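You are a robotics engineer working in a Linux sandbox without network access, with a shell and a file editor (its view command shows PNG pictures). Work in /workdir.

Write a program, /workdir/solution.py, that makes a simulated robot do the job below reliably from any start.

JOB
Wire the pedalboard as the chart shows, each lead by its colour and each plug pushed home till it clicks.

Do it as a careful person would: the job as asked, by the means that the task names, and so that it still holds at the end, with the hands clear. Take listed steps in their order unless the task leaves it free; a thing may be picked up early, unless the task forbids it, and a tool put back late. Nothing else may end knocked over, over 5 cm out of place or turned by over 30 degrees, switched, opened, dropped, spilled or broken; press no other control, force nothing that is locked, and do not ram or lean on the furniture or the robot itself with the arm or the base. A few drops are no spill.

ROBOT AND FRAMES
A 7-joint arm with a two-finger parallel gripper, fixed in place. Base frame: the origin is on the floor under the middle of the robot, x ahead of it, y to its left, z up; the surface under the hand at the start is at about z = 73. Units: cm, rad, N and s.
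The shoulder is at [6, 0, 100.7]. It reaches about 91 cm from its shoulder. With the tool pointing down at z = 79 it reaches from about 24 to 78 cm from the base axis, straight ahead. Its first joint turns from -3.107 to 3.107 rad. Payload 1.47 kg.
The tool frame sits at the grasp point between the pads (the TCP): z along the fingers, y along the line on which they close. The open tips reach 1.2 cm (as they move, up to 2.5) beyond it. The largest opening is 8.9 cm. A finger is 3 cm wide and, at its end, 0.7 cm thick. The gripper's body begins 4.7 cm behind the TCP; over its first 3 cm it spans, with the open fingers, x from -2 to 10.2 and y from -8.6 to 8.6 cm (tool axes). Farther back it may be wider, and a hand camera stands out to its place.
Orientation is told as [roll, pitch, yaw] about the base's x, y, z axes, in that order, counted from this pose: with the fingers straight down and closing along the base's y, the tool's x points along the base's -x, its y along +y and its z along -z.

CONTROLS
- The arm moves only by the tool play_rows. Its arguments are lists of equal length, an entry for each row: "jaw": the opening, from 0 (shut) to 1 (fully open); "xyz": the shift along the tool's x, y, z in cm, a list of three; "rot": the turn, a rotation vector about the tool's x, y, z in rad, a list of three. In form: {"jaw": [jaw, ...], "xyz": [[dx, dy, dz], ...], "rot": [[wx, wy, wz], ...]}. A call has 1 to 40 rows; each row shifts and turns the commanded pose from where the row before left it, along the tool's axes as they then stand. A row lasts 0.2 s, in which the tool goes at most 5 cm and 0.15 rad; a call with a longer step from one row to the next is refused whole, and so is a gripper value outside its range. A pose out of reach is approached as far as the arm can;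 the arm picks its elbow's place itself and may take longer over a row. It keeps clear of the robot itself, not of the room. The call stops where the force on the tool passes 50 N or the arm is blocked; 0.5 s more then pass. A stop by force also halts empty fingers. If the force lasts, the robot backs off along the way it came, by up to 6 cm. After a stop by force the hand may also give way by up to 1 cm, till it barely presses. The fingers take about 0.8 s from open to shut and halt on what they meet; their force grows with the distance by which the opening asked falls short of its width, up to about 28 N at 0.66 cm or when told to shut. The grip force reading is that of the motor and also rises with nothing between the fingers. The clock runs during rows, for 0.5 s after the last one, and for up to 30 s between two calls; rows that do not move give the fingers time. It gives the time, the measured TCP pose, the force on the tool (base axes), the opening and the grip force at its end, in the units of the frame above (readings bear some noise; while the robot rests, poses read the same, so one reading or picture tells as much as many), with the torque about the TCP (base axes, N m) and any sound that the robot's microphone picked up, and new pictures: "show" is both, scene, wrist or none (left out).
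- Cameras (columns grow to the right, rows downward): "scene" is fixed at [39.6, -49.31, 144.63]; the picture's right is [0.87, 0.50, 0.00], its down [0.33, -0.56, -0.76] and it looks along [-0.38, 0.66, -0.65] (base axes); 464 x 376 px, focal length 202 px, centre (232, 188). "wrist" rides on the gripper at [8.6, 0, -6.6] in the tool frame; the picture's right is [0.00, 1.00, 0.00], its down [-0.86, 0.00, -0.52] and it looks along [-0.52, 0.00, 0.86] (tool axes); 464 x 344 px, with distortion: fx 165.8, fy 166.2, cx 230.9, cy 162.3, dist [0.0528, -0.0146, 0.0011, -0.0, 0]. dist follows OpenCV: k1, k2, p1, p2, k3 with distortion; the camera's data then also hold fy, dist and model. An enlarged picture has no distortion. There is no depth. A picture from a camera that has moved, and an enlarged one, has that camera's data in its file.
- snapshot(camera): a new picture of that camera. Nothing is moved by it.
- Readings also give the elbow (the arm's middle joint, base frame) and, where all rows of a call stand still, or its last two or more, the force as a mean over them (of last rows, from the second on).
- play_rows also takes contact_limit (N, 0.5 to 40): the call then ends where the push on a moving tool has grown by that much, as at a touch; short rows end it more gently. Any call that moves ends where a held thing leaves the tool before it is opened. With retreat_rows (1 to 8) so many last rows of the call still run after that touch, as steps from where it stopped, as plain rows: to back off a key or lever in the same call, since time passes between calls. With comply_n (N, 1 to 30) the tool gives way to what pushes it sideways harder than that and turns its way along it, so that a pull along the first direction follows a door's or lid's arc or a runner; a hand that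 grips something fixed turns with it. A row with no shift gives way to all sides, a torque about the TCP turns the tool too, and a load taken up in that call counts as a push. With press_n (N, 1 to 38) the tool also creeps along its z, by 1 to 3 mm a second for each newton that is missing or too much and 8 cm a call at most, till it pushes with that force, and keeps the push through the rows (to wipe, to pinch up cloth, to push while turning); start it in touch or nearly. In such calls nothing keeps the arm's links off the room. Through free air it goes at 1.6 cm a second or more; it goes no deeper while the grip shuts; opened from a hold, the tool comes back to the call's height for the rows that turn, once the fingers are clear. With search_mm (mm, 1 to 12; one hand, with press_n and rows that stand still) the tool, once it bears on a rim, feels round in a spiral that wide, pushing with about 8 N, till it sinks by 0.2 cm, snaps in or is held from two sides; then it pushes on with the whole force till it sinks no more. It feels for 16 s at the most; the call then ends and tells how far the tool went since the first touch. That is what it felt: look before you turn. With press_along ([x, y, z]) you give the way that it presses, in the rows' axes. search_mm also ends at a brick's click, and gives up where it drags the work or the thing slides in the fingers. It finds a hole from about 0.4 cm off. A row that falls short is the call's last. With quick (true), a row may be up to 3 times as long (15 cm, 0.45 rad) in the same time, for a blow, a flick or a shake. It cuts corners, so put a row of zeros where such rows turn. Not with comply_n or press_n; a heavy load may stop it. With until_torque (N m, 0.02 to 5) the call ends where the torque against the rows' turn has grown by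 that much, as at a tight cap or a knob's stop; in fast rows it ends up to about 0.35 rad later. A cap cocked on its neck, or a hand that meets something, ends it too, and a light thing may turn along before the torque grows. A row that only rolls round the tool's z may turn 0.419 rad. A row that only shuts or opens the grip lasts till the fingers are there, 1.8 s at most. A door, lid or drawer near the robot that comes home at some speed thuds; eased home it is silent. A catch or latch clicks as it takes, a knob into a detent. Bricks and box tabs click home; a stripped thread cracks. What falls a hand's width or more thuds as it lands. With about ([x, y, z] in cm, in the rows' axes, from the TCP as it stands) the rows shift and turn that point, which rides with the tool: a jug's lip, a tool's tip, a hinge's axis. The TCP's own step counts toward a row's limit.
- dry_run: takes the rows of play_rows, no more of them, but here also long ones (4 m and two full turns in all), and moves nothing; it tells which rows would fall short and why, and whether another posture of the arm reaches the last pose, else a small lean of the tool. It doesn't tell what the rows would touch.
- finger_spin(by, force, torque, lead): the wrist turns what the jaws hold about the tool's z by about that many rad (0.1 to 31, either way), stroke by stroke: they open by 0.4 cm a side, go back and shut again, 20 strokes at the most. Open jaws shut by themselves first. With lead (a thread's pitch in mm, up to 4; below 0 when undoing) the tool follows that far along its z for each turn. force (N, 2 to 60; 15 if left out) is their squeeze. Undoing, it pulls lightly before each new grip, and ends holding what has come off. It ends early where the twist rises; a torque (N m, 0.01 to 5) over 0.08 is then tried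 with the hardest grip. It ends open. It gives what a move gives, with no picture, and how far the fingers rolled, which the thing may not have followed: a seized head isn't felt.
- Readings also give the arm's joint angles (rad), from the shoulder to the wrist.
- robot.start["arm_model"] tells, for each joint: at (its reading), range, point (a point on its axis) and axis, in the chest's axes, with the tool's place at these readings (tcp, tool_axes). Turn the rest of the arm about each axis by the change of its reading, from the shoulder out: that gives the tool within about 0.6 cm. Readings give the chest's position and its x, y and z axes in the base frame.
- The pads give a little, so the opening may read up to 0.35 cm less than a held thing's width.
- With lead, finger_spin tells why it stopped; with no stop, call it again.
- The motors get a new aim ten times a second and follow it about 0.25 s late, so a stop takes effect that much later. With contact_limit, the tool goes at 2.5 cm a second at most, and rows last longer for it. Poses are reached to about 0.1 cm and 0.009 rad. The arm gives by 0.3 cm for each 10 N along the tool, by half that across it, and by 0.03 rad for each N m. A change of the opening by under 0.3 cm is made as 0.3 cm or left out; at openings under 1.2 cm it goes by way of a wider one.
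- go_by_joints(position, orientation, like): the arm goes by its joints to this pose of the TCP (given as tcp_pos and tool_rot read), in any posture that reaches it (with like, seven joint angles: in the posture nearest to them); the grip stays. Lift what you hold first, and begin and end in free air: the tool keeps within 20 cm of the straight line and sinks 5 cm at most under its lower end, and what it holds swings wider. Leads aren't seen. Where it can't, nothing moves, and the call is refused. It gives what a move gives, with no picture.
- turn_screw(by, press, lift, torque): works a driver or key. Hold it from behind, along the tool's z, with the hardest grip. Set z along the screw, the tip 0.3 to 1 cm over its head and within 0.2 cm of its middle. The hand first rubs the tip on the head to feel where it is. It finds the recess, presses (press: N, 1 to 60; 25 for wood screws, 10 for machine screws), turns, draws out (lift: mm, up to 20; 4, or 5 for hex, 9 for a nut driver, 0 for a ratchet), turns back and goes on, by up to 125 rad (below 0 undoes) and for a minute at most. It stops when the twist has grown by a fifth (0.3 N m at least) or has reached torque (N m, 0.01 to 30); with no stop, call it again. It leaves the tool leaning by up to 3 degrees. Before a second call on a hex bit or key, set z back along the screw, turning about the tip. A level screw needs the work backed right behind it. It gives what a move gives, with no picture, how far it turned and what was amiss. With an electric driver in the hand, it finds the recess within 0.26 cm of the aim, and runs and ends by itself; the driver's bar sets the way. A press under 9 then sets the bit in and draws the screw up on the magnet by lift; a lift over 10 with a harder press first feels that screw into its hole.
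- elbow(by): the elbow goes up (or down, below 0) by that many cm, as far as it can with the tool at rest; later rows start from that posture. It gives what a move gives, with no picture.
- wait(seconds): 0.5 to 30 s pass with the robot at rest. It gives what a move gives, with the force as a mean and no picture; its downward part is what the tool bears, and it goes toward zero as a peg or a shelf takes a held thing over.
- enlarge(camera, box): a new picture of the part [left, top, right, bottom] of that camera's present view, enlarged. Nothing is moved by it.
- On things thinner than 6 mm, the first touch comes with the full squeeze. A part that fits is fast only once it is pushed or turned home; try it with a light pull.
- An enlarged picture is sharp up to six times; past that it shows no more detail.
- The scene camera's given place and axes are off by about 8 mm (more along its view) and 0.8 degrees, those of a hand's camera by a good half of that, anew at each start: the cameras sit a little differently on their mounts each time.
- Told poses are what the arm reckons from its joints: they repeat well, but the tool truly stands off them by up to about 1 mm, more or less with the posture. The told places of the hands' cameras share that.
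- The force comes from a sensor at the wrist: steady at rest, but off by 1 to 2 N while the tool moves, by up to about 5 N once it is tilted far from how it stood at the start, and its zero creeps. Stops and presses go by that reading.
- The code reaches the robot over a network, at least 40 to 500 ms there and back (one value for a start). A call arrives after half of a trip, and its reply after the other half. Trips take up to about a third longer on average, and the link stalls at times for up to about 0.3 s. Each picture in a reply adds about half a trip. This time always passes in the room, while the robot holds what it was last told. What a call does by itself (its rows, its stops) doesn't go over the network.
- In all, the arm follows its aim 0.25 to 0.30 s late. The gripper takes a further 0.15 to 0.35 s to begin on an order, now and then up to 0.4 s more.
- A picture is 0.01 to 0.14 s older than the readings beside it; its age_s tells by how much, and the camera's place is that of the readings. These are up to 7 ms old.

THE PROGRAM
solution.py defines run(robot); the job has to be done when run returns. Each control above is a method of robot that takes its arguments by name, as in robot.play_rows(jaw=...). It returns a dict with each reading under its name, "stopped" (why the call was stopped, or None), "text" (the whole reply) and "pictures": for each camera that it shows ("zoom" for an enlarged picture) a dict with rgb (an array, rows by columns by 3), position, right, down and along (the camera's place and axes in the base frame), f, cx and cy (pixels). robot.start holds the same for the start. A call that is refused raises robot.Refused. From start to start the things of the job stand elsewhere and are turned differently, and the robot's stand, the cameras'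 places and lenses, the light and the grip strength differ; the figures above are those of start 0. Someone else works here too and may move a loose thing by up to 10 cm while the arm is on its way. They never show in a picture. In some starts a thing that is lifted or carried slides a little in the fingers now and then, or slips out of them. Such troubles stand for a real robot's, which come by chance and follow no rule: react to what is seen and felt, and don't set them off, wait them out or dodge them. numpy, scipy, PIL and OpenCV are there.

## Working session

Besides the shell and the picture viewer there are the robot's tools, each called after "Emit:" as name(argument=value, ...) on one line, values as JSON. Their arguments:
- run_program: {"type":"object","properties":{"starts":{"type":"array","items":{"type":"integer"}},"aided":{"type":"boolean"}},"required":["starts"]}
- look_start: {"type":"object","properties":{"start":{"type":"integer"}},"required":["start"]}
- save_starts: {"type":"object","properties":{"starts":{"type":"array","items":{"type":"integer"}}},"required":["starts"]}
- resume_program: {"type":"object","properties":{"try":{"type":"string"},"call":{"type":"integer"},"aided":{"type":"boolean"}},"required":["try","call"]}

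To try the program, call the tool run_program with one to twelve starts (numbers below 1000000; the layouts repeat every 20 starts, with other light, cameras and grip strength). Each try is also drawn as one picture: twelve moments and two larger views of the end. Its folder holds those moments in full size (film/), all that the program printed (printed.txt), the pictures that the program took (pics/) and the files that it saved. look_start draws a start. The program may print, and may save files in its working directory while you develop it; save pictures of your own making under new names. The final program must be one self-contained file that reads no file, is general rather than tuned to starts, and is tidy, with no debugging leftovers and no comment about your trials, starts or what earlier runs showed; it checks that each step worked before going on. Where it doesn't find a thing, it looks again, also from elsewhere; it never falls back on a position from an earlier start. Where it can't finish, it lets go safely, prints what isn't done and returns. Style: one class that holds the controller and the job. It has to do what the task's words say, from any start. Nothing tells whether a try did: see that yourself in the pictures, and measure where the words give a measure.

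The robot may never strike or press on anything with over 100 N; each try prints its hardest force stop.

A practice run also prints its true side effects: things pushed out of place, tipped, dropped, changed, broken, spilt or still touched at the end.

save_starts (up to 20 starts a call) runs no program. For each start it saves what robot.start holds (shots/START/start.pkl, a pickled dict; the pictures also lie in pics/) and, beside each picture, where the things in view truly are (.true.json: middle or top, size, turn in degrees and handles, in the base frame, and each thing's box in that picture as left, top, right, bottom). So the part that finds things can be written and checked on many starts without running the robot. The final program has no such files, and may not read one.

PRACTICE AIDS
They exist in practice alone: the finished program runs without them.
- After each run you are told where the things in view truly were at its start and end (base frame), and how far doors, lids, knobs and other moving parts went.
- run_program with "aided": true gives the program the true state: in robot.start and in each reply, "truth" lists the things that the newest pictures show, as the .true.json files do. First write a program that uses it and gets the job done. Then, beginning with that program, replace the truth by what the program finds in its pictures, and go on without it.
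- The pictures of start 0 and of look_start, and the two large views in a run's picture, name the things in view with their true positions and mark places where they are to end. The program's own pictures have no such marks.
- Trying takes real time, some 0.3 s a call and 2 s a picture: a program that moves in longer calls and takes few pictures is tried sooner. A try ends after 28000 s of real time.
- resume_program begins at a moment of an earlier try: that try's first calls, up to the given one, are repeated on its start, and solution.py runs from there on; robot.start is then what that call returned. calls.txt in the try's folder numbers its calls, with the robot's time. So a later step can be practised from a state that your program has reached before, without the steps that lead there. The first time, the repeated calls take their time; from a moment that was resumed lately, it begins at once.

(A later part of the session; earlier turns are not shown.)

Emit:
run_program(starts=[124,125,126,127,128,129,130,131,2302,45123,70016,913240])

```text
start 124: the program ran to its end; ended at 695 s after 330 calls; force stops 0; side effects: none; picture: runs/021_start124/film.png
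truly, at the start (base frame, cm): red patch lead middle [47.4, 38.8, 74.3]; red jack plug middle [45.5, 27.3, 74.7], turned 80.0 degrees; red jack plug middle [49.3, 27.3, 74.7], turned 89.0 degrees; blue patch lead middle [47.5, -19.7, 74.3]; blue jack plug middle [45.6, -9.7, 74.7], turned 89.0 degrees; blue jack plug middle [49.4, -9.7, 74.7], turned 108.0 degrees; yellow power lead middle [39.3, 41.0, 74.2]; yellow power plug middle [37.4, 31.9, 74.5], turned 98.0 degrees; yellow power plug middle [41.2, 31.9, 74.5], turned 94.0 degrees; white power lead middle [39.4, 7.2, 74.2]; white power plug middle [37.5, 16.6, 74.5], turned 87.0 degrees; white power plug middle [41.3, 16.6, 74.5], turned 87.0 degrees; purple power lead middle [39.5, -21.3, 74.2]; purple power plug middle [37.6, -10.4, 74.5], turned 85.0 degrees; purple power plug middle [41.4, -10.4, 74.5], turned 94.0 degrees; pedalboard middle [61.4, 9.3, 78.4], turned -90.0 degrees
truly, at the end (base frame, cm): red patch lead middle [45.3, 14.3, 77.0]; red jack plug middle [54.4, 22.2, 78.8], turned -67.0 degrees; red jack plug middle [54.4, 7.0, 78.8], turned -90.0 degrees; blue patch lead middle [45.3, -0.1, 77.4]; blue jack plug middle [54.4, -3.6, 78.8], turned -178.0 degrees; blue jack plug middle [54.4, 1.0, 78.8], turned -90.0 degrees; yellow power lead middle [45.6, 21.1, 77.2]; yellow power plug middle [53.7, 25.2, 78.8], turned 96.0 degrees; yellow power plug middle [53.7, 17.6, 78.8], turned -90.0 degrees; white power lead middle [48.4, 7.5, 76.4]; white power plug middle [53.8, 14.6, 78.8], turned 168.0 degrees; white power plug middle [53.8, 4.0, 78.8], turned -89.0 degrees; purple power lead middle [45.4, 2.6, 77.3]; purple power plug middle [53.8, -6.6, 78.8], turned -173.0 degrees;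 purple power plug middle [53.7, 11.6, 78.8], turned -89.0 degrees; pedalboard middle [61.5, 9.3, 78.4], turned -90.0 degrees
Done: all plugs have clicked home.

start 125: the program ran to its end; ended at 615 s after 324 calls; force stops 0; side effects: none; picture: runs/021_start125/film.png
truly, at the start (base frame, cm): red patch lead middle [10.3, 64.4, 74.3]; red jack plug middle [17.1, 54.9, 74.7], turned 125.0 degrees; red jack plug middle [19.8, 57.6, 74.7], turned 134.0 degrees; blue patch lead middle [51.7, 23.0, 74.3]; blue jack plug middle [43.2, 28.7, 74.7], turned 134.0 degrees; blue jack plug middle [45.9, 31.4, 74.7], turned 152.0 degrees; yellow power lead middle [3.0, 60.3, 74.2]; yellow power plug middle [8.2, 52.5, 74.5], turned 143.0 degrees; yellow power plug middle [10.9, 55.2, 74.5], turned 138.0 degrees; white power lead middle [26.9, 36.4, 74.2]; white power plug middle [18.9, 41.7, 74.5], turned 131.0 degrees; white power plug middle [21.6, 44.4, 74.5], turned 131.0 degrees; purple power lead middle [47.1, 16.3, 74.2]; purple power plug middle [38.0, 22.6, 74.5], turned 130.0 degrees; purple power plug middle [40.7, 25.3, 74.5], turned 138.0 degrees; pedalboard middle [41.1, 53.4, 78.4], turned -45.0 degrees
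truly, at the end (base frame, cm): red patch lead middle [26.1, 45.5, 77.2]; red jack plug middle [27.0, 57.5, 78.8], turned 112.0 degrees; red jack plug middle [37.7, 46.8, 78.8], turned -45.0 degrees; blue patch lead middle [36.3, 35.3, 77.4]; blue jack plug middle [45.2, 39.3, 78.8], turned 170.0 degrees; blue jack plug middle [42.0, 42.6, 78.8], turned -45.0 degrees; yellow power lead middle [21.5, 50.6, 77.2]; yellow power plug middle [24.4, 59.2, 78.8], turned 100.0 degrees; yellow power plug middle [29.8, 53.9, 78.8], turned -45.0 degrees; white power lead middle [30.9, 42.2, 76.8]; white power plug middle [39.4, 44.3, 78.8], turned 135.0 degrees; white power plug middle [31.9, 51.7, 78.8], turned -135.0 degrees; purple power lead middle [34.5, 37.4, 77.3]; purple power plug middle [46.9, 36.8, 78.8], turned 158.0 degrees; purple power plug middle [34.0, 49.6, 78.8], turned -45.0 degrees; pedalboard middle [41.1, 53.5, 78.4], turned -45.0 degrees
Done: all plugs have clicked home.

start 126: the program ran to its end; ended at 580 s after 326 calls; force stops 0; side effects: none; picture: runs/021_start126/film.png
truly, at the start (base frame, cm): red patch lead middle [16.4, 65.1, 74.3]; blue patch lead middle [57.7, 23.8, 74.3]; blue jack plug middle [49.3, 29.5, 74.7], turned 127.0 degrees; blue jack plug middle [52.0, 32.2, 74.7], turned 169.0 degrees; white power lead middle [33.0, 37.2, 74.2]; white power plug middle [25.0, 42.5, 74.5], turned 129.0 degrees; white power plug middle [27.7, 45.2, 74.5], turned 134.0 degrees; purple power lead middle [53.2, 17.0, 74.2]; purple power plug middle [44.1, 23.4, 74.5], turned 135.0 degrees; purple power plug middle [46.8, 26.1, 74.5], turned 135.0 degrees
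truly, at the end (base frame, cm): red patch lead middle [32.1, 46.3, 77.0]; red jack plug middle [33.0, 58.3, 78.8], turned 115.0 degrees; red jack plug middle [43.7, 47.5, 78.8], turned -45.0 degrees; blue patch lead middle [42.4, 36.0, 77.4]; blue jack plug middle [51.2, 40.1, 78.8], turned 176.0 degrees; blue jack plug middle [48.0, 43.3, 78.8], turned -45.0 degrees; yellow power lead middle [27.6, 51.4, 77.2]; yellow power plug middle [30.4, 60.0, 78.8], turned 2.0 degrees; yellow power plug middle [35.8, 54.6, 78.8], turned -45.0 degrees; white power lead middle [39.1, 43.6, 76.5]; white power plug middle [37.9, 52.5, 78.8], turned -123.0 degrees; white power plug middle [45.4, 45.0, 78.8], turned -45.0 degrees; purple power lead middle [40.5, 38.1, 77.3]; purple power plug middle [52.9, 37.5, 78.8], turned -156.0 degrees; purple power plug middle [40.1, 50.4, 78.8], turned -45.0 degrees; pedalboard middle [47.1, 54.2, 78.4], turned -45.0 degrees
Done: all plugs have clicked home.

start 127: the program ran to its end; ended at 626 s after 323 calls; force stops 0; side effects: none; picture: runs/021_start127/film.png
truly, at the start (base frame, cm): red patch lead middle [16.4, 72.2, 74.3]; red jack plug middle [23.1, 62.7, 74.7], turned 118.0 degrees; red jack plug middle [25.8, 65.4, 74.7], turned 134.0 degrees; blue patch lead middle [57.7, 30.9, 74.3]; blue jack plug middle [49.3, 36.6, 74.7], turned 127.0 degrees; blue jack plug middle [52.0, 39.2, 74.7], turned 169.0 degrees; yellow power lead middle [9.0, 68.1, 74.2]; yellow power plug middle [14.2, 60.3, 74.5], turned 140.0 degrees; yellow power plug middle [16.9, 63.0, 74.5], turned 141.0 degrees; white power lead middle [33.0, 44.3, 74.2]; white power plug middle [25.0, 49.6, 74.5], turned 129.0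 degrees; white power plug middle [27.7, 52.2, 74.5], turned 134.0 degrees; purple power lead middle [53.2, 24.1, 74.2]; purple power plug middle [44.1, 30.5, 74.5], turned 135.0 degrees; purple power plug middle [46.8, 33.1, 74.5], turned 135.0 degrees
truly, at the end (base frame, cm): red patch lead middle [32.2, 53.3, 77.1]; red jack plug middle [33.0, 65.4, 78.8], turned 63.0 degrees; red jack plug middle [43.7, 54.6, 78.8], turned -45.0 degrees; blue patch lead middle [42.4, 43.1, 77.3]; blue jack plug middle [51.2, 47.1, 78.8], turned -87.0 degrees; blue jack plug middle [48.0, 50.4, 78.8], turned -45.0 degrees; yellow power lead middle [27.5, 58.4, 77.2]; yellow power plug middle [30.5, 67.1, 78.8], turned 18.0 degrees; yellow power plug middle [35.8, 61.7, 78.8], turned -46.0 degrees; white power lead middle [38.8, 50.5, 77.1]; white power plug middle [37.9, 59.6, 78.8], turned -126.0 degrees; white power plug middle [45.4, 52.0, 78.8], turned -36.0 degrees; purple power lead middle [40.5, 45.2, 77.3]; purple power plug middle [52.9, 44.6, 78.8], turned 166.0 degrees; purple power plug middle [40.1, 57.4, 78.8], turned -44.0 degrees; pedalboard middle [47.2, 61.3, 78.4], turned -45.0 degrees
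Done: all plugs have clicked home.

start 128: the program ran to its end; ended at 663 s after 331 calls; force stops 0; side effects: none; picture: runs/021_start128/film.png
truly, at the start (base frame, cm): red patch lead middle [47.6, 39.5, 74.3]; red jack plug middle [45.7, 28.0, 74.7], turned 73.0 degrees; red jack plug middle [49.5, 28.0, 74.7], turned 89.0 degrees; blue patch lead middle [47.6, -19.0, 74.3]; blue jack plug middle [45.7, -9.0, 74.7], turned 82.0 degrees; blue jack plug middle [49.5, -9.0, 74.7], turned 124.0 degrees; yellow power lead middle [39.6, 41.8, 74.2]; yellow power plug middle [37.7, 32.6, 74.5], turned 95.0 degrees; yellow power plug middle [41.5, 32.6, 74.5], turned 96.0 degrees; white power lead middle [39.6, 8.0, 74.2]; white power plug middle [37.7, 17.4, 74.5], turned 84.0 degrees; white power plug middle [41.5, 17.4, 74.5], turned 89.0 degrees; purple power lead middle [39.6, -20.5, 74.2]; purple power plug middle [37.7, -9.6, 74.5], turned 90.0 degrees; purple power plug middle [41.5, -9.6, 74.5], turned 90.0 degrees; pedalboard middle [61.6, 10.0, 78.4], turned -90.0 degrees
truly, at the end (base frame, cm): red patch lead middle [45.4, 15.0, 77.1]; red jack plug middle [54.6, 22.9, 78.8], turned 60.0 degrees; red jack plug middle [54.6, 7.7, 78.8], turned -90.0 degrees; blue patch lead middle [45.4, 0.4, 77.5]; blue jack plug middle [54.6, -2.9, 78.8], turned 105.0 degrees; blue jack plug middle [54.6, 1.7, 78.8], turned -90.0 degrees; yellow power lead middle [45.8, 21.8, 77.2]; yellow power plug middle [54.0, 25.9, 78.8], turned -24.0 degrees; yellow power plug middle [53.9, 18.3, 78.8], turned -90.0 degrees; white power lead middle [48.5, 8.2, 76.4]; white power plug middle [54.0, 15.3, 78.8], turned -119.0 degrees; white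 power plug middle [54.0, 4.7, 78.8], turned -89.0 degrees; purple power lead middle [45.6, 3.3, 77.4]; purple power plug middle [54.0, -5.9, 78.8], turned 133.0 degrees; purple power plug middle [54.0, 12.3, 78.8], turned -89.0 degrees; pedalboard middle [61.7, 10.0, 78.4], turned -90.0 degrees
Done: all plugs have clicked home.

start 129: the program ran to its end; ended at 620 s after 328 calls; force stops 0; side effects: none; picture: runs/021_start129/film.png
truly, at the start (base frame, cm): red patch lead middle [12.8, 61.6, 74.3]; red jack plug middle [19.6, 52.1, 74.7], turned 118.0 degrees; red jack plug middle [22.3, 54.8, 74.7], turned 134.0 degrees; blue patch lead middle [54.2, 20.2, 74.3]; blue jack plug middle [45.8, 25.9, 74.7], turned 127.0 degrees; blue jack plug middle [48.4, 28.6, 74.7], turned 169.0 degrees; yellow power lead middle [5.5, 57.5, 74.2]; yellow power plug middle [10.7, 49.7, 74.5], turned 140.0 degrees; yellow power plug middle [13.3, 52.4, 74.5], turned 141.0 degrees; white power lead middle [29.4, 33.7, 74.2]; white power plug middle [21.4, 38.9, 74.5], turned 129.0 degrees; white power plug middle [24.1, 41.6, 74.5], turned 134.0 degrees; purple power lead middle [49.6, 13.5, 74.2]; purple power plug middle [40.5, 19.9, 74.5], turned 135.0 degrees; purple power plug middle [43.2, 22.5, 74.5], turned 135.0 degrees
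truly, at the end (base frame, cm): red patch lead middle [28.6, 42.7, 77.1]; red jack plug middle [29.5, 54.8, 78.8], turned 64.0 degrees; red jack plug middle [40.2, 44.1, 78.8], turned -45.0 degrees; blue patch lead middle [39.0, 32.1, 77.1]; blue jack plug middle [47.6, 36.5, 78.8], turned 163.0 degrees; blue jack plug middle [44.4, 39.7, 78.8], turned -45.0 degrees; yellow power lead middle [24.0, 47.8, 77.2]; yellow power plug middle [26.9, 56.5, 78.7], turned 42.0 degrees; yellow power plug middle [32.3, 51.1, 78.8], turned -45.0 degrees; white power lead middle [35.5, 40.1, 76.5]; white power plug middle [34.4, 49.0, 78.8], turned -80.0 degrees; white power plug middle [41.9, 41.5, 78.8], turned -45.0 degrees; purple power lead middle [36.9, 34.5, 77.7]; purple power plug middle [49.4, 34.0, 78.8], turned -65.0 degrees; purple power plug middle [36.5, 46.9, 78.8], turned -45.0 degrees; pedalboard middle [43.6, 50.7, 78.4], turned -45.0 degrees
Done: all plugs have clicked home.

start 130: the program ran to its end; ended at 581 s after 333 calls; force stops 0; side effects: none; picture: runs/021_start130/film.png
truly, at the start (base frame, cm): red patch lead middle [12.8, 54.5, 74.3]; red jack plug middle [19.6, 45.0, 74.7], turned 118.0 degrees; red jack plug middle [22.3, 47.7, 74.7], turned 134.0 degrees; blue patch lead middle [54.2, 13.2, 74.3]; blue jack plug middle [45.8, 18.9, 74.7], turned 127.0 degrees; blue jack plug middle [48.4, 21.6, 74.7], turned 169.0 degrees; yellow power plug middle [13.3, 45.3, 74.5], turned 141.0 degrees; white power lead middle [29.4, 26.6, 74.2]; white power plug middle [21.4, 31.9, 74.5], turned 129.0 degrees; white power plug middle [24.1, 34.6, 74.5], turned 134.0 degrees; purple power lead middle [49.6, 6.4,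 74.2]; purple power plug middle [40.5, 12.8, 74.5], turned 135.0 degrees; purple power plug middle [43.2, 15.5, 74.5], turned 135.0 degrees; pedalboard middle [43.6, 43.6, 78.4], turned -45.0 degrees; wiring chart middle [55.2, 55.2, 87.3], turned -45.0 degrees; grey job board middle [43.6, 43.6, 73.5], turned -45.0 degrees
truly, at the end (base frame, cm): red patch lead middle [28.6, 35.7, 77.1]; red jack plug middle [29.5, 47.7, 78.8], turned 27.0 degrees; red jack plug middle [40.2, 37.0, 78.8], turned -45.0 degrees; blue patch lead middle [38.8, 25.5, 77.3]; blue jack plug middle [47.7, 29.5, 78.8], turned -152.0 degrees; blue jack plug middle [44.5, 32.7, 78.8], turned -45.0 degrees; yellow power lead middle [24.0, 40.8, 77.2]; yellow power plug middle [26.9, 49.4, 78.8], turned 98.0 degrees; yellow power plug middle [32.3, 44.0, 78.8], turned -45.0 degrees; white power lead middle [35.6, 33.0, 76.4]; white power plug middle [34.4, 41.9, 78.8], turned 180.0 degrees; white power plug middle [41.9, 34.4, 78.8], turned -45.0 degrees; purple power lead middle [37.0, 27.5, 77.3]; purple power plug middle [49.4, 26.9, 78.8], turned -150.0 degrees; purple power plug middle [36.5, 39.8, 78.8], turned -43.0 degrees; pedalboard middle [43.6, 43.6, 78.4], turned -45.0 degrees
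Done: all plugs have clicked home.

start 131: the program ran to its end; ended at 584 s after 328 calls; force stops 0; side effects: none; picture: runs/021_start131/film.png
truly, at the start (base frame, cm): red patch lead middle [19.9, 61.6, 74.3]; red jack plug middle [26.7, 52.1, 74.7], turned 118.0 degrees; red jack plug middle [29.3, 54.8, 74.7], turned 134.0 degrees; blue patch lead middle [61.3, 20.2, 74.3]; blue jack plug middle [52.8, 25.9, 74.7], turned 127.0 degrees; blue jack plug middle [55.5, 28.6, 74.7], turned 169.0 degrees; yellow power lead middle [12.6, 57.5, 74.2]; yellow power plug middle [17.7, 49.7, 74.5], turned 140.0 degrees; yellow power plug middle [20.4, 52.4, 74.5], turned 141.0 degrees; white power lead middle [36.5, 33.7, 74.2]; white power plug middle [28.5, 38.9, 74.5], turned 129.0 degrees; white power plug middle [31.2, 41.6, 74.5], turned 134.0 degrees; purple power lead middle [56.7, 13.5, 74.2]; purple power plug middle [47.6, 19.9, 74.5], turned 135.0 degrees; pedalboard middle [50.6, 50.6, 78.4], turned -45.0 degrees
truly, at the end (base frame, cm): red patch lead middle [35.6, 42.8, 77.0]; red jack plug middle [36.5, 54.8, 78.8], turned 7.0 degrees; red jack plug middle [47.2, 44.0, 78.8], turned -45.0 degrees; blue patch lead middle [45.9, 32.6, 77.4]; blue jack plug middle [54.8, 36.6, 78.8], turned -108.0 degrees; blue jack plug middle [51.5, 39.8, 78.8], turned -45.0 degrees; yellow power lead middle [31.1, 47.8, 77.2]; yellow power plug middle [34.0, 56.5, 78.8], turned -37.0 degrees; yellow power plug middle [39.3, 51.1, 78.8], turned -46.0 degrees; white power lead middle [42.6, 40.1, 76.4]; white power plug middle [41.5, 48.9, 78.8], turned -114.0 degrees; white power plug middle [49.0, 41.5, 78.8], turned -45.0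 degrees; purple power lead middle [44.0, 34.6, 77.4]; purple power plug middle [56.4, 34.0, 78.8], turned -73.0 degrees; purple power plug middle [43.6, 46.8, 78.8], turned -44.0 degrees; pedalboard middle [50.7, 50.7, 78.4], turned -45.0 degrees
Done: all plugs have clicked home.

start 2302: the program ran to its end; ended at 706 s after 331 calls; force stops 0; side effects: none; picture: runs/021_start2302/film.png
truly, at the start (base frame, cm): red patch lead middle [10.4, 56.7, 74.3]; red jack plug middle [17.3, 47.3, 74.7], turned 126.0 degrees; red jack plug middle [19.9, 50.0, 74.7], turned 135.0 degrees; blue patch lead middle [52.2, 15.7, 74.3]; blue jack plug middle [43.7, 21.4, 74.7], turned 134.0 degrees; blue jack plug middle [46.3, 24.1, 74.7], turned 153.0 degrees; yellow power lead middle [3.1, 52.5, 74.2]; yellow power plug middle [8.4, 44.8, 74.5], turned 144.0 degrees; yellow power plug middle [11.0, 47.5, 74.5], turned 139.0 degrees; white power lead middle [27.3, 28.9, 74.2]; white power plug middle [19.3, 34.1, 74.5], turned 132.0 degrees; white power plug middle [21.9, 36.8, 74.5], turned 132.0 degrees; purple power lead middle [47.7, 8.9, 74.2]; purple power plug middle [41.2, 17.9, 74.5], turned 139.0 degrees
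truly, at the end (base frame, cm): red patch lead middle [26.4, 38.0, 77.0]; red jack plug middle [27.1, 50.0, 78.8], turned 51.0 degrees; red jack plug middle [38.0, 39.4, 78.8], turned -44.0 degrees; blue patch lead middle [36.7, 27.8, 77.3]; blue jack plug middle [45.5, 32.0, 78.8], turned 176.0 degrees; blue jack plug middle [42.2, 35.2, 78.8], turned -44.0 degrees; yellow power lead middle [21.8, 43.1, 77.2]; yellow power plug middle [24.5, 51.7, 78.8], turned -26.0 degrees; yellow power plug middle [30.0, 46.4, 78.8], turned -44.0 degrees; white power lead middle [33.4, 35.4, 76.4]; white power plug middle [32.1, 44.3, 78.8], turned -76.0 degrees; white power plug middle [39.7, 36.9, 78.8], turned -44.0 degrees; purple power lead middle [34.8, 29.9, 77.3]; purple power plug middle [47.2, 29.5, 78.8], turned -118.0 degrees; purple power plug middle [34.3, 42.2, 78.8], turned -44.0 degrees; pedalboard middle [41.3, 46.1, 78.4], turned -44.0 degrees
Done: all plugs have clicked home.

start 45123: the program ran to its end; ended at 594 s after 329 calls; force stops 0; side effects: none; picture: runs/021_start45123/film.png
truly, at the start (base frame, cm): blue patch lead middle [49.8, 25.2, 74.3]; blue jack plug middle [41.3, 30.8, 74.7], turned 134.0 degrees; blue jack plug middle [44.0, 33.5, 74.7], turned 153.0 degrees; white power lead middle [24.9, 38.4, 74.2]; white power plug middle [19.6, 46.4, 74.5], turned 132.0 degrees; purple power lead middle [45.2, 18.4, 74.2]; purple power plug middle [36.1, 24.7, 74.5], turned 130.0 degrees; purple power plug middle [38.8, 27.4, 74.5], turned 139.0 degrees; pedalboard middle [39.0, 55.5, 78.4], turned -45.0 degrees; grey job board middle [39.0, 55.5, 73.5], turned -45.0 degrees; wiring chart middle [50.6, 67.2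, 87.3], turned -45.0 degrees
truly, at the end (base frame, cm): red patch lead middle [24.1, 47.5, 77.0]; red jack plug middle [24.8, 59.5, 78.8], turned 101.0 degrees; red jack plug middle [35.6, 48.9, 78.8], turned -45.0 degrees; blue patch lead middle [34.4, 37.2, 77.3]; blue jack plug middle [43.2, 41.4, 78.8], turned -134.0 degrees; blue jack plug middle [39.9, 44.6, 78.8], turned -44.0 degrees; yellow power lead middle [19.4, 52.6, 77.2]; yellow power plug middle [22.3, 61.2, 78.8], turned 113.0 degrees; yellow power plug middle [27.7, 55.9, 78.8], turned -44.0 degrees; white power lead middle [30.8, 44.7, 76.7]; white power plug middle [29.8, 53.7, 78.8], turned -50.0 degrees; white power plug middle [37.3, 46.3, 78.8], turned -44.0 degrees; purple power lead middle [32.5, 39.4, 77.3]; purple power plug middle [44.9, 38.9, 78.8], turned 173.0 degrees; purple power plug middle [31.9, 51.6, 78.8], turned -44.0 degrees; pedalboard middle [39.0, 55.5, 78.4], turned -45.0 degrees
Done: all plugs have clicked home.

start 70016: the program ran to its end; ended at 593 s after 328 calls; force stops 0; side effects: none; picture: runs/021_start70016/film.png
truly, at the start (base frame, cm): red patch lead middle [12.8, 54.5, 74.3]; red jack plug middle [19.6, 45.0, 74.7], turned 118.0 degrees; red jack plug middle [22.3, 47.7, 74.7], turned 134.0 degrees; blue patch lead middle [54.2, 13.2, 74.3]; blue jack plug middle [45.8, 18.9, 74.7], turned 127.0 degrees; blue jack plug middle [48.4, 21.6, 74.7], turned 169.0 degrees; yellow power lead middle [5.5, 50.4, 74.2]; yellow power plug middle [10.7, 42.7, 74.5], turned 140.0 degrees; yellow power plug middle [13.3, 45.3, 74.5], turned 141.0 degrees; white power lead middle [29.4, 26.6, 74.2]; white power plug middle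 [21.4, 31.9, 74.5], turned 129.0 degrees; white power plug middle [24.1, 34.6, 74.5], turned 134.0 degrees; purple power lead middle [49.6, 6.4, 74.2]; purple power plug middle [40.5, 12.8, 74.5], turned 135.0 degrees
truly, at the end (base frame, cm): red patch lead middle [28.5, 35.6, 77.1]; red jack plug middle [29.4, 47.6, 78.8], turned -2.0 degrees; red jack plug middle [40.2, 37.0, 78.8], turned -45.0 degrees; blue patch lead middle [38.8, 25.5, 77.4]; blue jack plug middle [47.7, 29.5, 78.8], turned 172.0 degrees; blue jack plug middle [44.5, 32.7, 78.8], turned -45.0 degrees; yellow power lead middle [24.0, 40.8, 77.2]; yellow power plug middle [26.9, 49.4, 78.8], turned 131.0 degrees; yellow power plug middle [32.3, 44.0, 78.8], turned -45.0 degrees; white power lead middle [35.2, 32.7, 76.8]; white power plug middle [34.4, 41.9, 78.8], turned -90.0 degrees; white power plug middle [41.9, 34.4, 78.8], turned -44.0 degrees; purple power lead middle [37.0, 27.5, 77.3]; purple power plug middle [49.4, 26.9, 78.8], turned -71.0 degrees; purple power plug middle [36.5, 39.8, 78.8], turned -44.0 degrees; pedalboard middle [43.6, 43.6, 78.4], turned -45.0 degrees
Done: all plugs have clicked home.

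start 913240: the program ran to its end; ended at 613 s after 328 calls; force stops 0; side effects: none; picture: runs/021_start913240/film.png
truly, at the start (base frame, cm): red patch lead middle [20.8, 53.2, 74.3]; red jack plug middle [27.6, 43.8, 74.7], turned 125.0 degrees; red jack plug middle [30.3, 46.4, 74.7], turned 134.0 degrees; blue patch lead middle [62.3, 12.0, 74.3]; blue jack plug middle [53.8, 17.7, 74.7], turned 134.0 degrees; blue jack plug middle [56.5, 20.4, 74.7], turned 153.0 degrees; yellow power lead middle [13.5, 49.1, 74.2]; yellow power plug middle [18.7, 41.3, 74.5], turned 143.0 degrees; yellow power plug middle [21.3, 44.0, 74.5], turned 139.0 degrees; white power lead middle [37.5, 25.3, 74.2]; white power plug middle [29.5, 30.6, 74.5], turned 132.0 degrees; white power plug middle [32.2, 33.3, 74.5], turned 132.0 degrees; purple power lead middle [57.8, 5.2, 74.2]; purple power plug middle [48.6, 11.6, 74.5], turned 130.0 degrees; purple power plug middle [51.3, 14.3, 74.5], turned 139.0 degrees; pedalboard middle [51.6, 42.4, 78.4], turned -45.0 degrees
truly, at the end (base frame, cm): red patch lead middle [36.7, 34.4, 77.0]; red jack plug middle [37.5, 46.4, 78.8], turned 61.0 degrees; red jack plug middle [48.2, 35.8, 78.8], turned -45.0 degrees; blue patch lead middle [47.0, 24.1, 77.3]; blue jack plug middle [55.8, 28.3, 78.8], turned -115.0 degrees; blue jack plug middle [52.5, 31.5, 78.8], turned -45.0 degrees; yellow power lead middle [32.1, 39.5, 77.2]; yellow power plug middle [34.9, 48.1, 78.8], turned -174.0 degrees; yellow power plug middle [40.3, 42.8, 78.8], turned -43.0 degrees; white power lead middle [43.6, 31.8, 76.4]; white power plug middle [42.4, 40.6, 78.8], turned -141.0 degrees; white power plug middle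 [49.9, 33.2, 78.8], turned -45.0 degrees; purple power lead middle [45.1, 26.3, 77.3]; purple power plug middle [57.5, 25.7, 78.8], turned -86.0 degrees; purple power plug middle [44.5, 38.5, 78.8], turned -44.0 degrees; pedalboard middle [51.6, 42.4, 78.4], turned -45.0 degrees
Done: all plugs have clicked home.
```

```bash
cd /workdir; ls runs/021_start124 runs/021_start124/film | head -40; ls runs/021_start124/pics | tail -4; cat runs/021_start*/printed.txt | sort | uniq -c
python3 - <<'EOF'
import numpy as np
# true end positions as told by the runs: board middle, its turn, then the ten plugs
E={124:((61.5,9.3),-90,'r54.4,22.2 r54.4,7.0 b54.4,-3.6 b54.4,1.0 y53.7,25.2 y53.7,17.6 w53.8,14.6 w53.8,4.0 p53.8,-6.6 p53.7,11.6'),
125:((41.1,53.5),-45,'r27.0,57.5 r37.7,46.8 b45.2,39.3 b42.0,42.6 y24.4,59.2 y29.8,53.9 w39.4,44.3 w31.9,51.7 p46.9,36.8 p34.0,49.6'),
126:((47.1,54.2),-45,'r33.0,58.3 r43.7,47.5 b51.2,40.1 b48.0,43.3 y30.4,60.0 y35.8,54.6 w37.9,52.5 w45.4,45.0 p52.9,37.5 p40.1,50.4'),
127:((47.2,61.3),-45,'r33.0,65.4 r43.7,54.6 b51.2,47.1 b48.0,50.4 y30.5,67.1 y35.8,61.7 w37.9,59.6 w45.4,52.0 p52.9,44.6 p40.1,57.4'),
128:((61.7,10.0),-90,'r54.6,22.9 r54.6,7.7 b54.6,-2.9 b54.6,1.7 y54.0,25.9 y53.9,18.3 w54.0,15.3 w54.0,4.7 p54.0,-5.9 p54.0,12.3'),
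129:((43.6,50.7),-45,'r29.5,54.8 r40.2,44.1 b47.6,36.5 b44.4,39.7 y26.9,56.5 y32.3,51.1 w34.4,49.0 w41.9,41.5 p49.4,34.0 p36.5,46.9'),
130:((43.6,43.6),-45,'r29.5,47.7 r40.2,37.0 b47.7,29.5 b44.5,32.7 y26.9,49.4 y32.3,44.0 w34.4,41.9 w41.9,34.4 p49.4,26.9 p36.5,39.8'),
131:((50.7,50.7),-45,'r36.5,54.8 r47.2,44.0 b54.8,36.6 b51.5,39.8 y34.0,56.5 y39.3,51.1 w41.5,48.9 w49.0,41.5 p56.4,34.0 p43.6,46.8'),
2302:((41.3,46.1),-44.3,'r27.1,50.0 r38.0,39.4 b45.5,32.0 b42.2,35.2 y24.5,51.7 y30.0,46.4 w32.1,44.3 w39.7,36.9 p47.2,29.5 p34.3,42.2'),
45123:((39.0,55.5),-44.7,'r24.8,59.5 r35.6,48.9 b43.2,41.4 b39.9,44.6 y22.3,61.2 y27.7,55.9 w29.8,53.7 w37.3,46.3 p44.9,38.9 p31.9,51.6'),
70016:((43.6,43.6),-45,'r29.4,47.6 r40.2,37.0 b47.7,29.5 b44.5,32.7 y26.9,49.4 y32.3,44.0 w34.4,41.9 w41.9,34.4 p49.4,26.9 p36.5,39.8'),
913240:((51.6,42.4),-44.8,'r37.5,46.4 r48.2,35.8 b55.8,28.3 b52.5,31.5 y34.9,48.1 y40.3,42.8 w42.4,40.6 w49.9,33.2 p57.5,25.7 p44.5,38.5')}
Y=np.array([y+d for y in (15.9,5.3,-5.3,-15.9) for d in (3,0,-3)])
for k,(m,t,s) in E.items():
    a=np.radians(t+90); R=np.array([[np.cos(a),-np.sin(a)],[np.sin(a),np.cos(a)]]); row=['-']*12; J=[];P=[]
    for w in s.split():
        x,y=(np.array(eval(w[1:]))-m)@R; row[np.abs(Y-y).argmin()]=w[0]; (J if w[0] in 'rb' else P).append(x)
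    print(k,''.join(row),'jack depth spread %.2f..%.2f'%(min(J),max(J)),'power %.2f..%.2f'%(min(P),max(P)))
EOF
```

```text
runs/021_start124:
calls.txt
film
film.png
pics
printed.txt
solution.py

runs/021_start124/film:
00_0s.png
01_25s.png
02_67s.png
03_94s.png
04_120s.png
05_172s.png
06_219s.png
07_305s.png
08_382s.png
09_473s.png
10_650s.png
11_695s.png
375_zoom.json
375_zoom.png
378_zoom.json
378_zoom.png
     12 Done: all plugs have clicked home.
124 -yrywprwbbp- jack depth spread -7.10..-7.10 power -7.80..-7.70
125 -yrywprwbbp- jack depth spread -7.14..-7.07 power -7.78..-7.71
126 -yrywprwbbp- jack depth spread -7.14..-7.07 power -7.71..-7.64
127 -yrywprwbbp- jack depth spread -7.21..-7.14 power -7.85..-7.71
128 -yrywprwbbp- jack depth spread -7.10..-7.10 power -7.80..-7.70
129 -yrywprwbbp- jack depth spread -7.21..-7.07 power -7.71..-7.71
130 -yrywprwbbp- jack depth spread -7.07..-7.07 power -7.71..-7.71
131 -yrywprwbbp- jack depth spread -7.21..-7.07 power -7.78..-7.71
2302 -yrywprwbbp- jack depth spread -7.17..-7.10 power -7.76..-7.68
45123 -yrywprwbbp- jack depth spread -7.15..-7.07 power -7.77..-7.65
70016 -yrywprwbbp- jack depth spread -7.21..-7.07 power -7.71..-7.71
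913240 -yrywprwbbp- jack depth spread -7.10..-7.05 power -7.77..-7.68
```

```bash
cd /workdir && wc -l solution.py && python3 -m py_compile solution.py && echo ok && grep -nE "open\(|pickle|imwrite|truth|np\.load|np\.save" solution.py; ls -la --time-style=full-iso solution.py; ls -d --full-time -l runs/021_*; ls runs/021_start124; for d in runs/021_*; do echo "== $d"; tail -n 3 $d/printed.txt; done
```

```text
1085 solution.py
ok
-rw-r--r-- 1 agent agent 61725 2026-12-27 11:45:22.219354738 +0000 solution.py
drwxr-xr-x 4 agent agent 4096 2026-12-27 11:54:19.264309050 +0000 runs/021_start124
drwxr-xr-x 4 agent agent 4096 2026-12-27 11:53:59.812308339 +0000 runs/021_start125
drwxr-xr-x 4 agent agent 4096 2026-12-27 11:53:58.888308305 +0000 runs/021_start126
drwxr-xr-x 4 agent agent 4096 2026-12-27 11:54:03.084308458 +0000 runs/021_start127
drwxr-xr-x 4 agent agent 4096 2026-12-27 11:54:33.552309572 +0000 runs/021_start128
drwxr-xr-x 4 agent agent 4096 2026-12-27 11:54:06.272308575 +0000 runs/021_start129
drwxr-xr-x 4 agent agent 4096 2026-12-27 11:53:49.904307977 +0000 runs/021_start130
drwxr-xr-x 4 agent agent 4096 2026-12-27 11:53:52.904308086 +0000 runs/021_start131
drwxr-xr-x 4 agent agent 4096 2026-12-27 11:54:44.796309983 +0000 runs/021_start2302
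drwxr-xr-x 4 agent agent 4096 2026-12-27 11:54:19.412309055 +0000 runs/021_start45123
drwxr-xr-x 4 agent agent 4096 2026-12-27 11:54:21.692309139 +0000 runs/021_start70016
drwxr-xr-x 4 agent agent 4096 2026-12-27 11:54:18.720309030 +0000 runs/021_start913240
calls.txt
film
film.png
pics
printed.txt
solution.py
== runs/021_start124
Done: all plugs have clicked home.
== runs/021_start125
Done: all plugs have clicked home.
== runs/021_start126
Done: all plugs have clicked home.
== runs/021_start127
Done: all plugs have clicked home.
== runs/021_start128
Done: all plugs have clicked home.
== runs/021_start129
Done: all plugs have clicked home.
== runs/021_start130
Done: all plugs have clicked home.
== runs/021_start131
Done: all plugs have clicked home.
== runs/021_start2302
Done: all plugs have clicked home.
== runs/021_start45123
Done: all plugs have clicked home.
== runs/021_start70016
Done: all plugs have clicked home.
== runs/021_start913240
Done: all plugs have clicked home.
```

View /workdir/runs/021_start124/film.png

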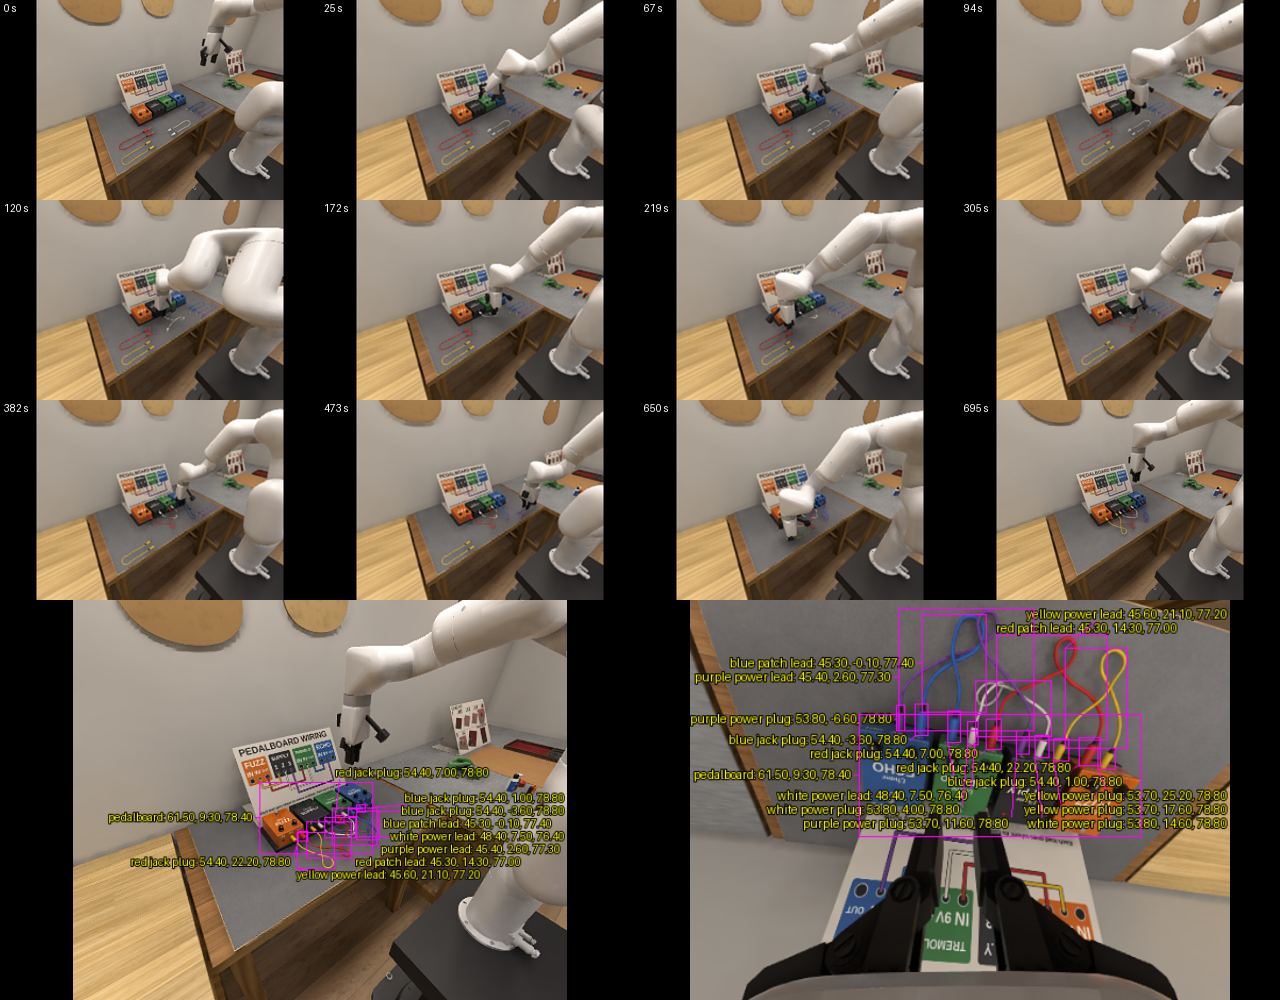

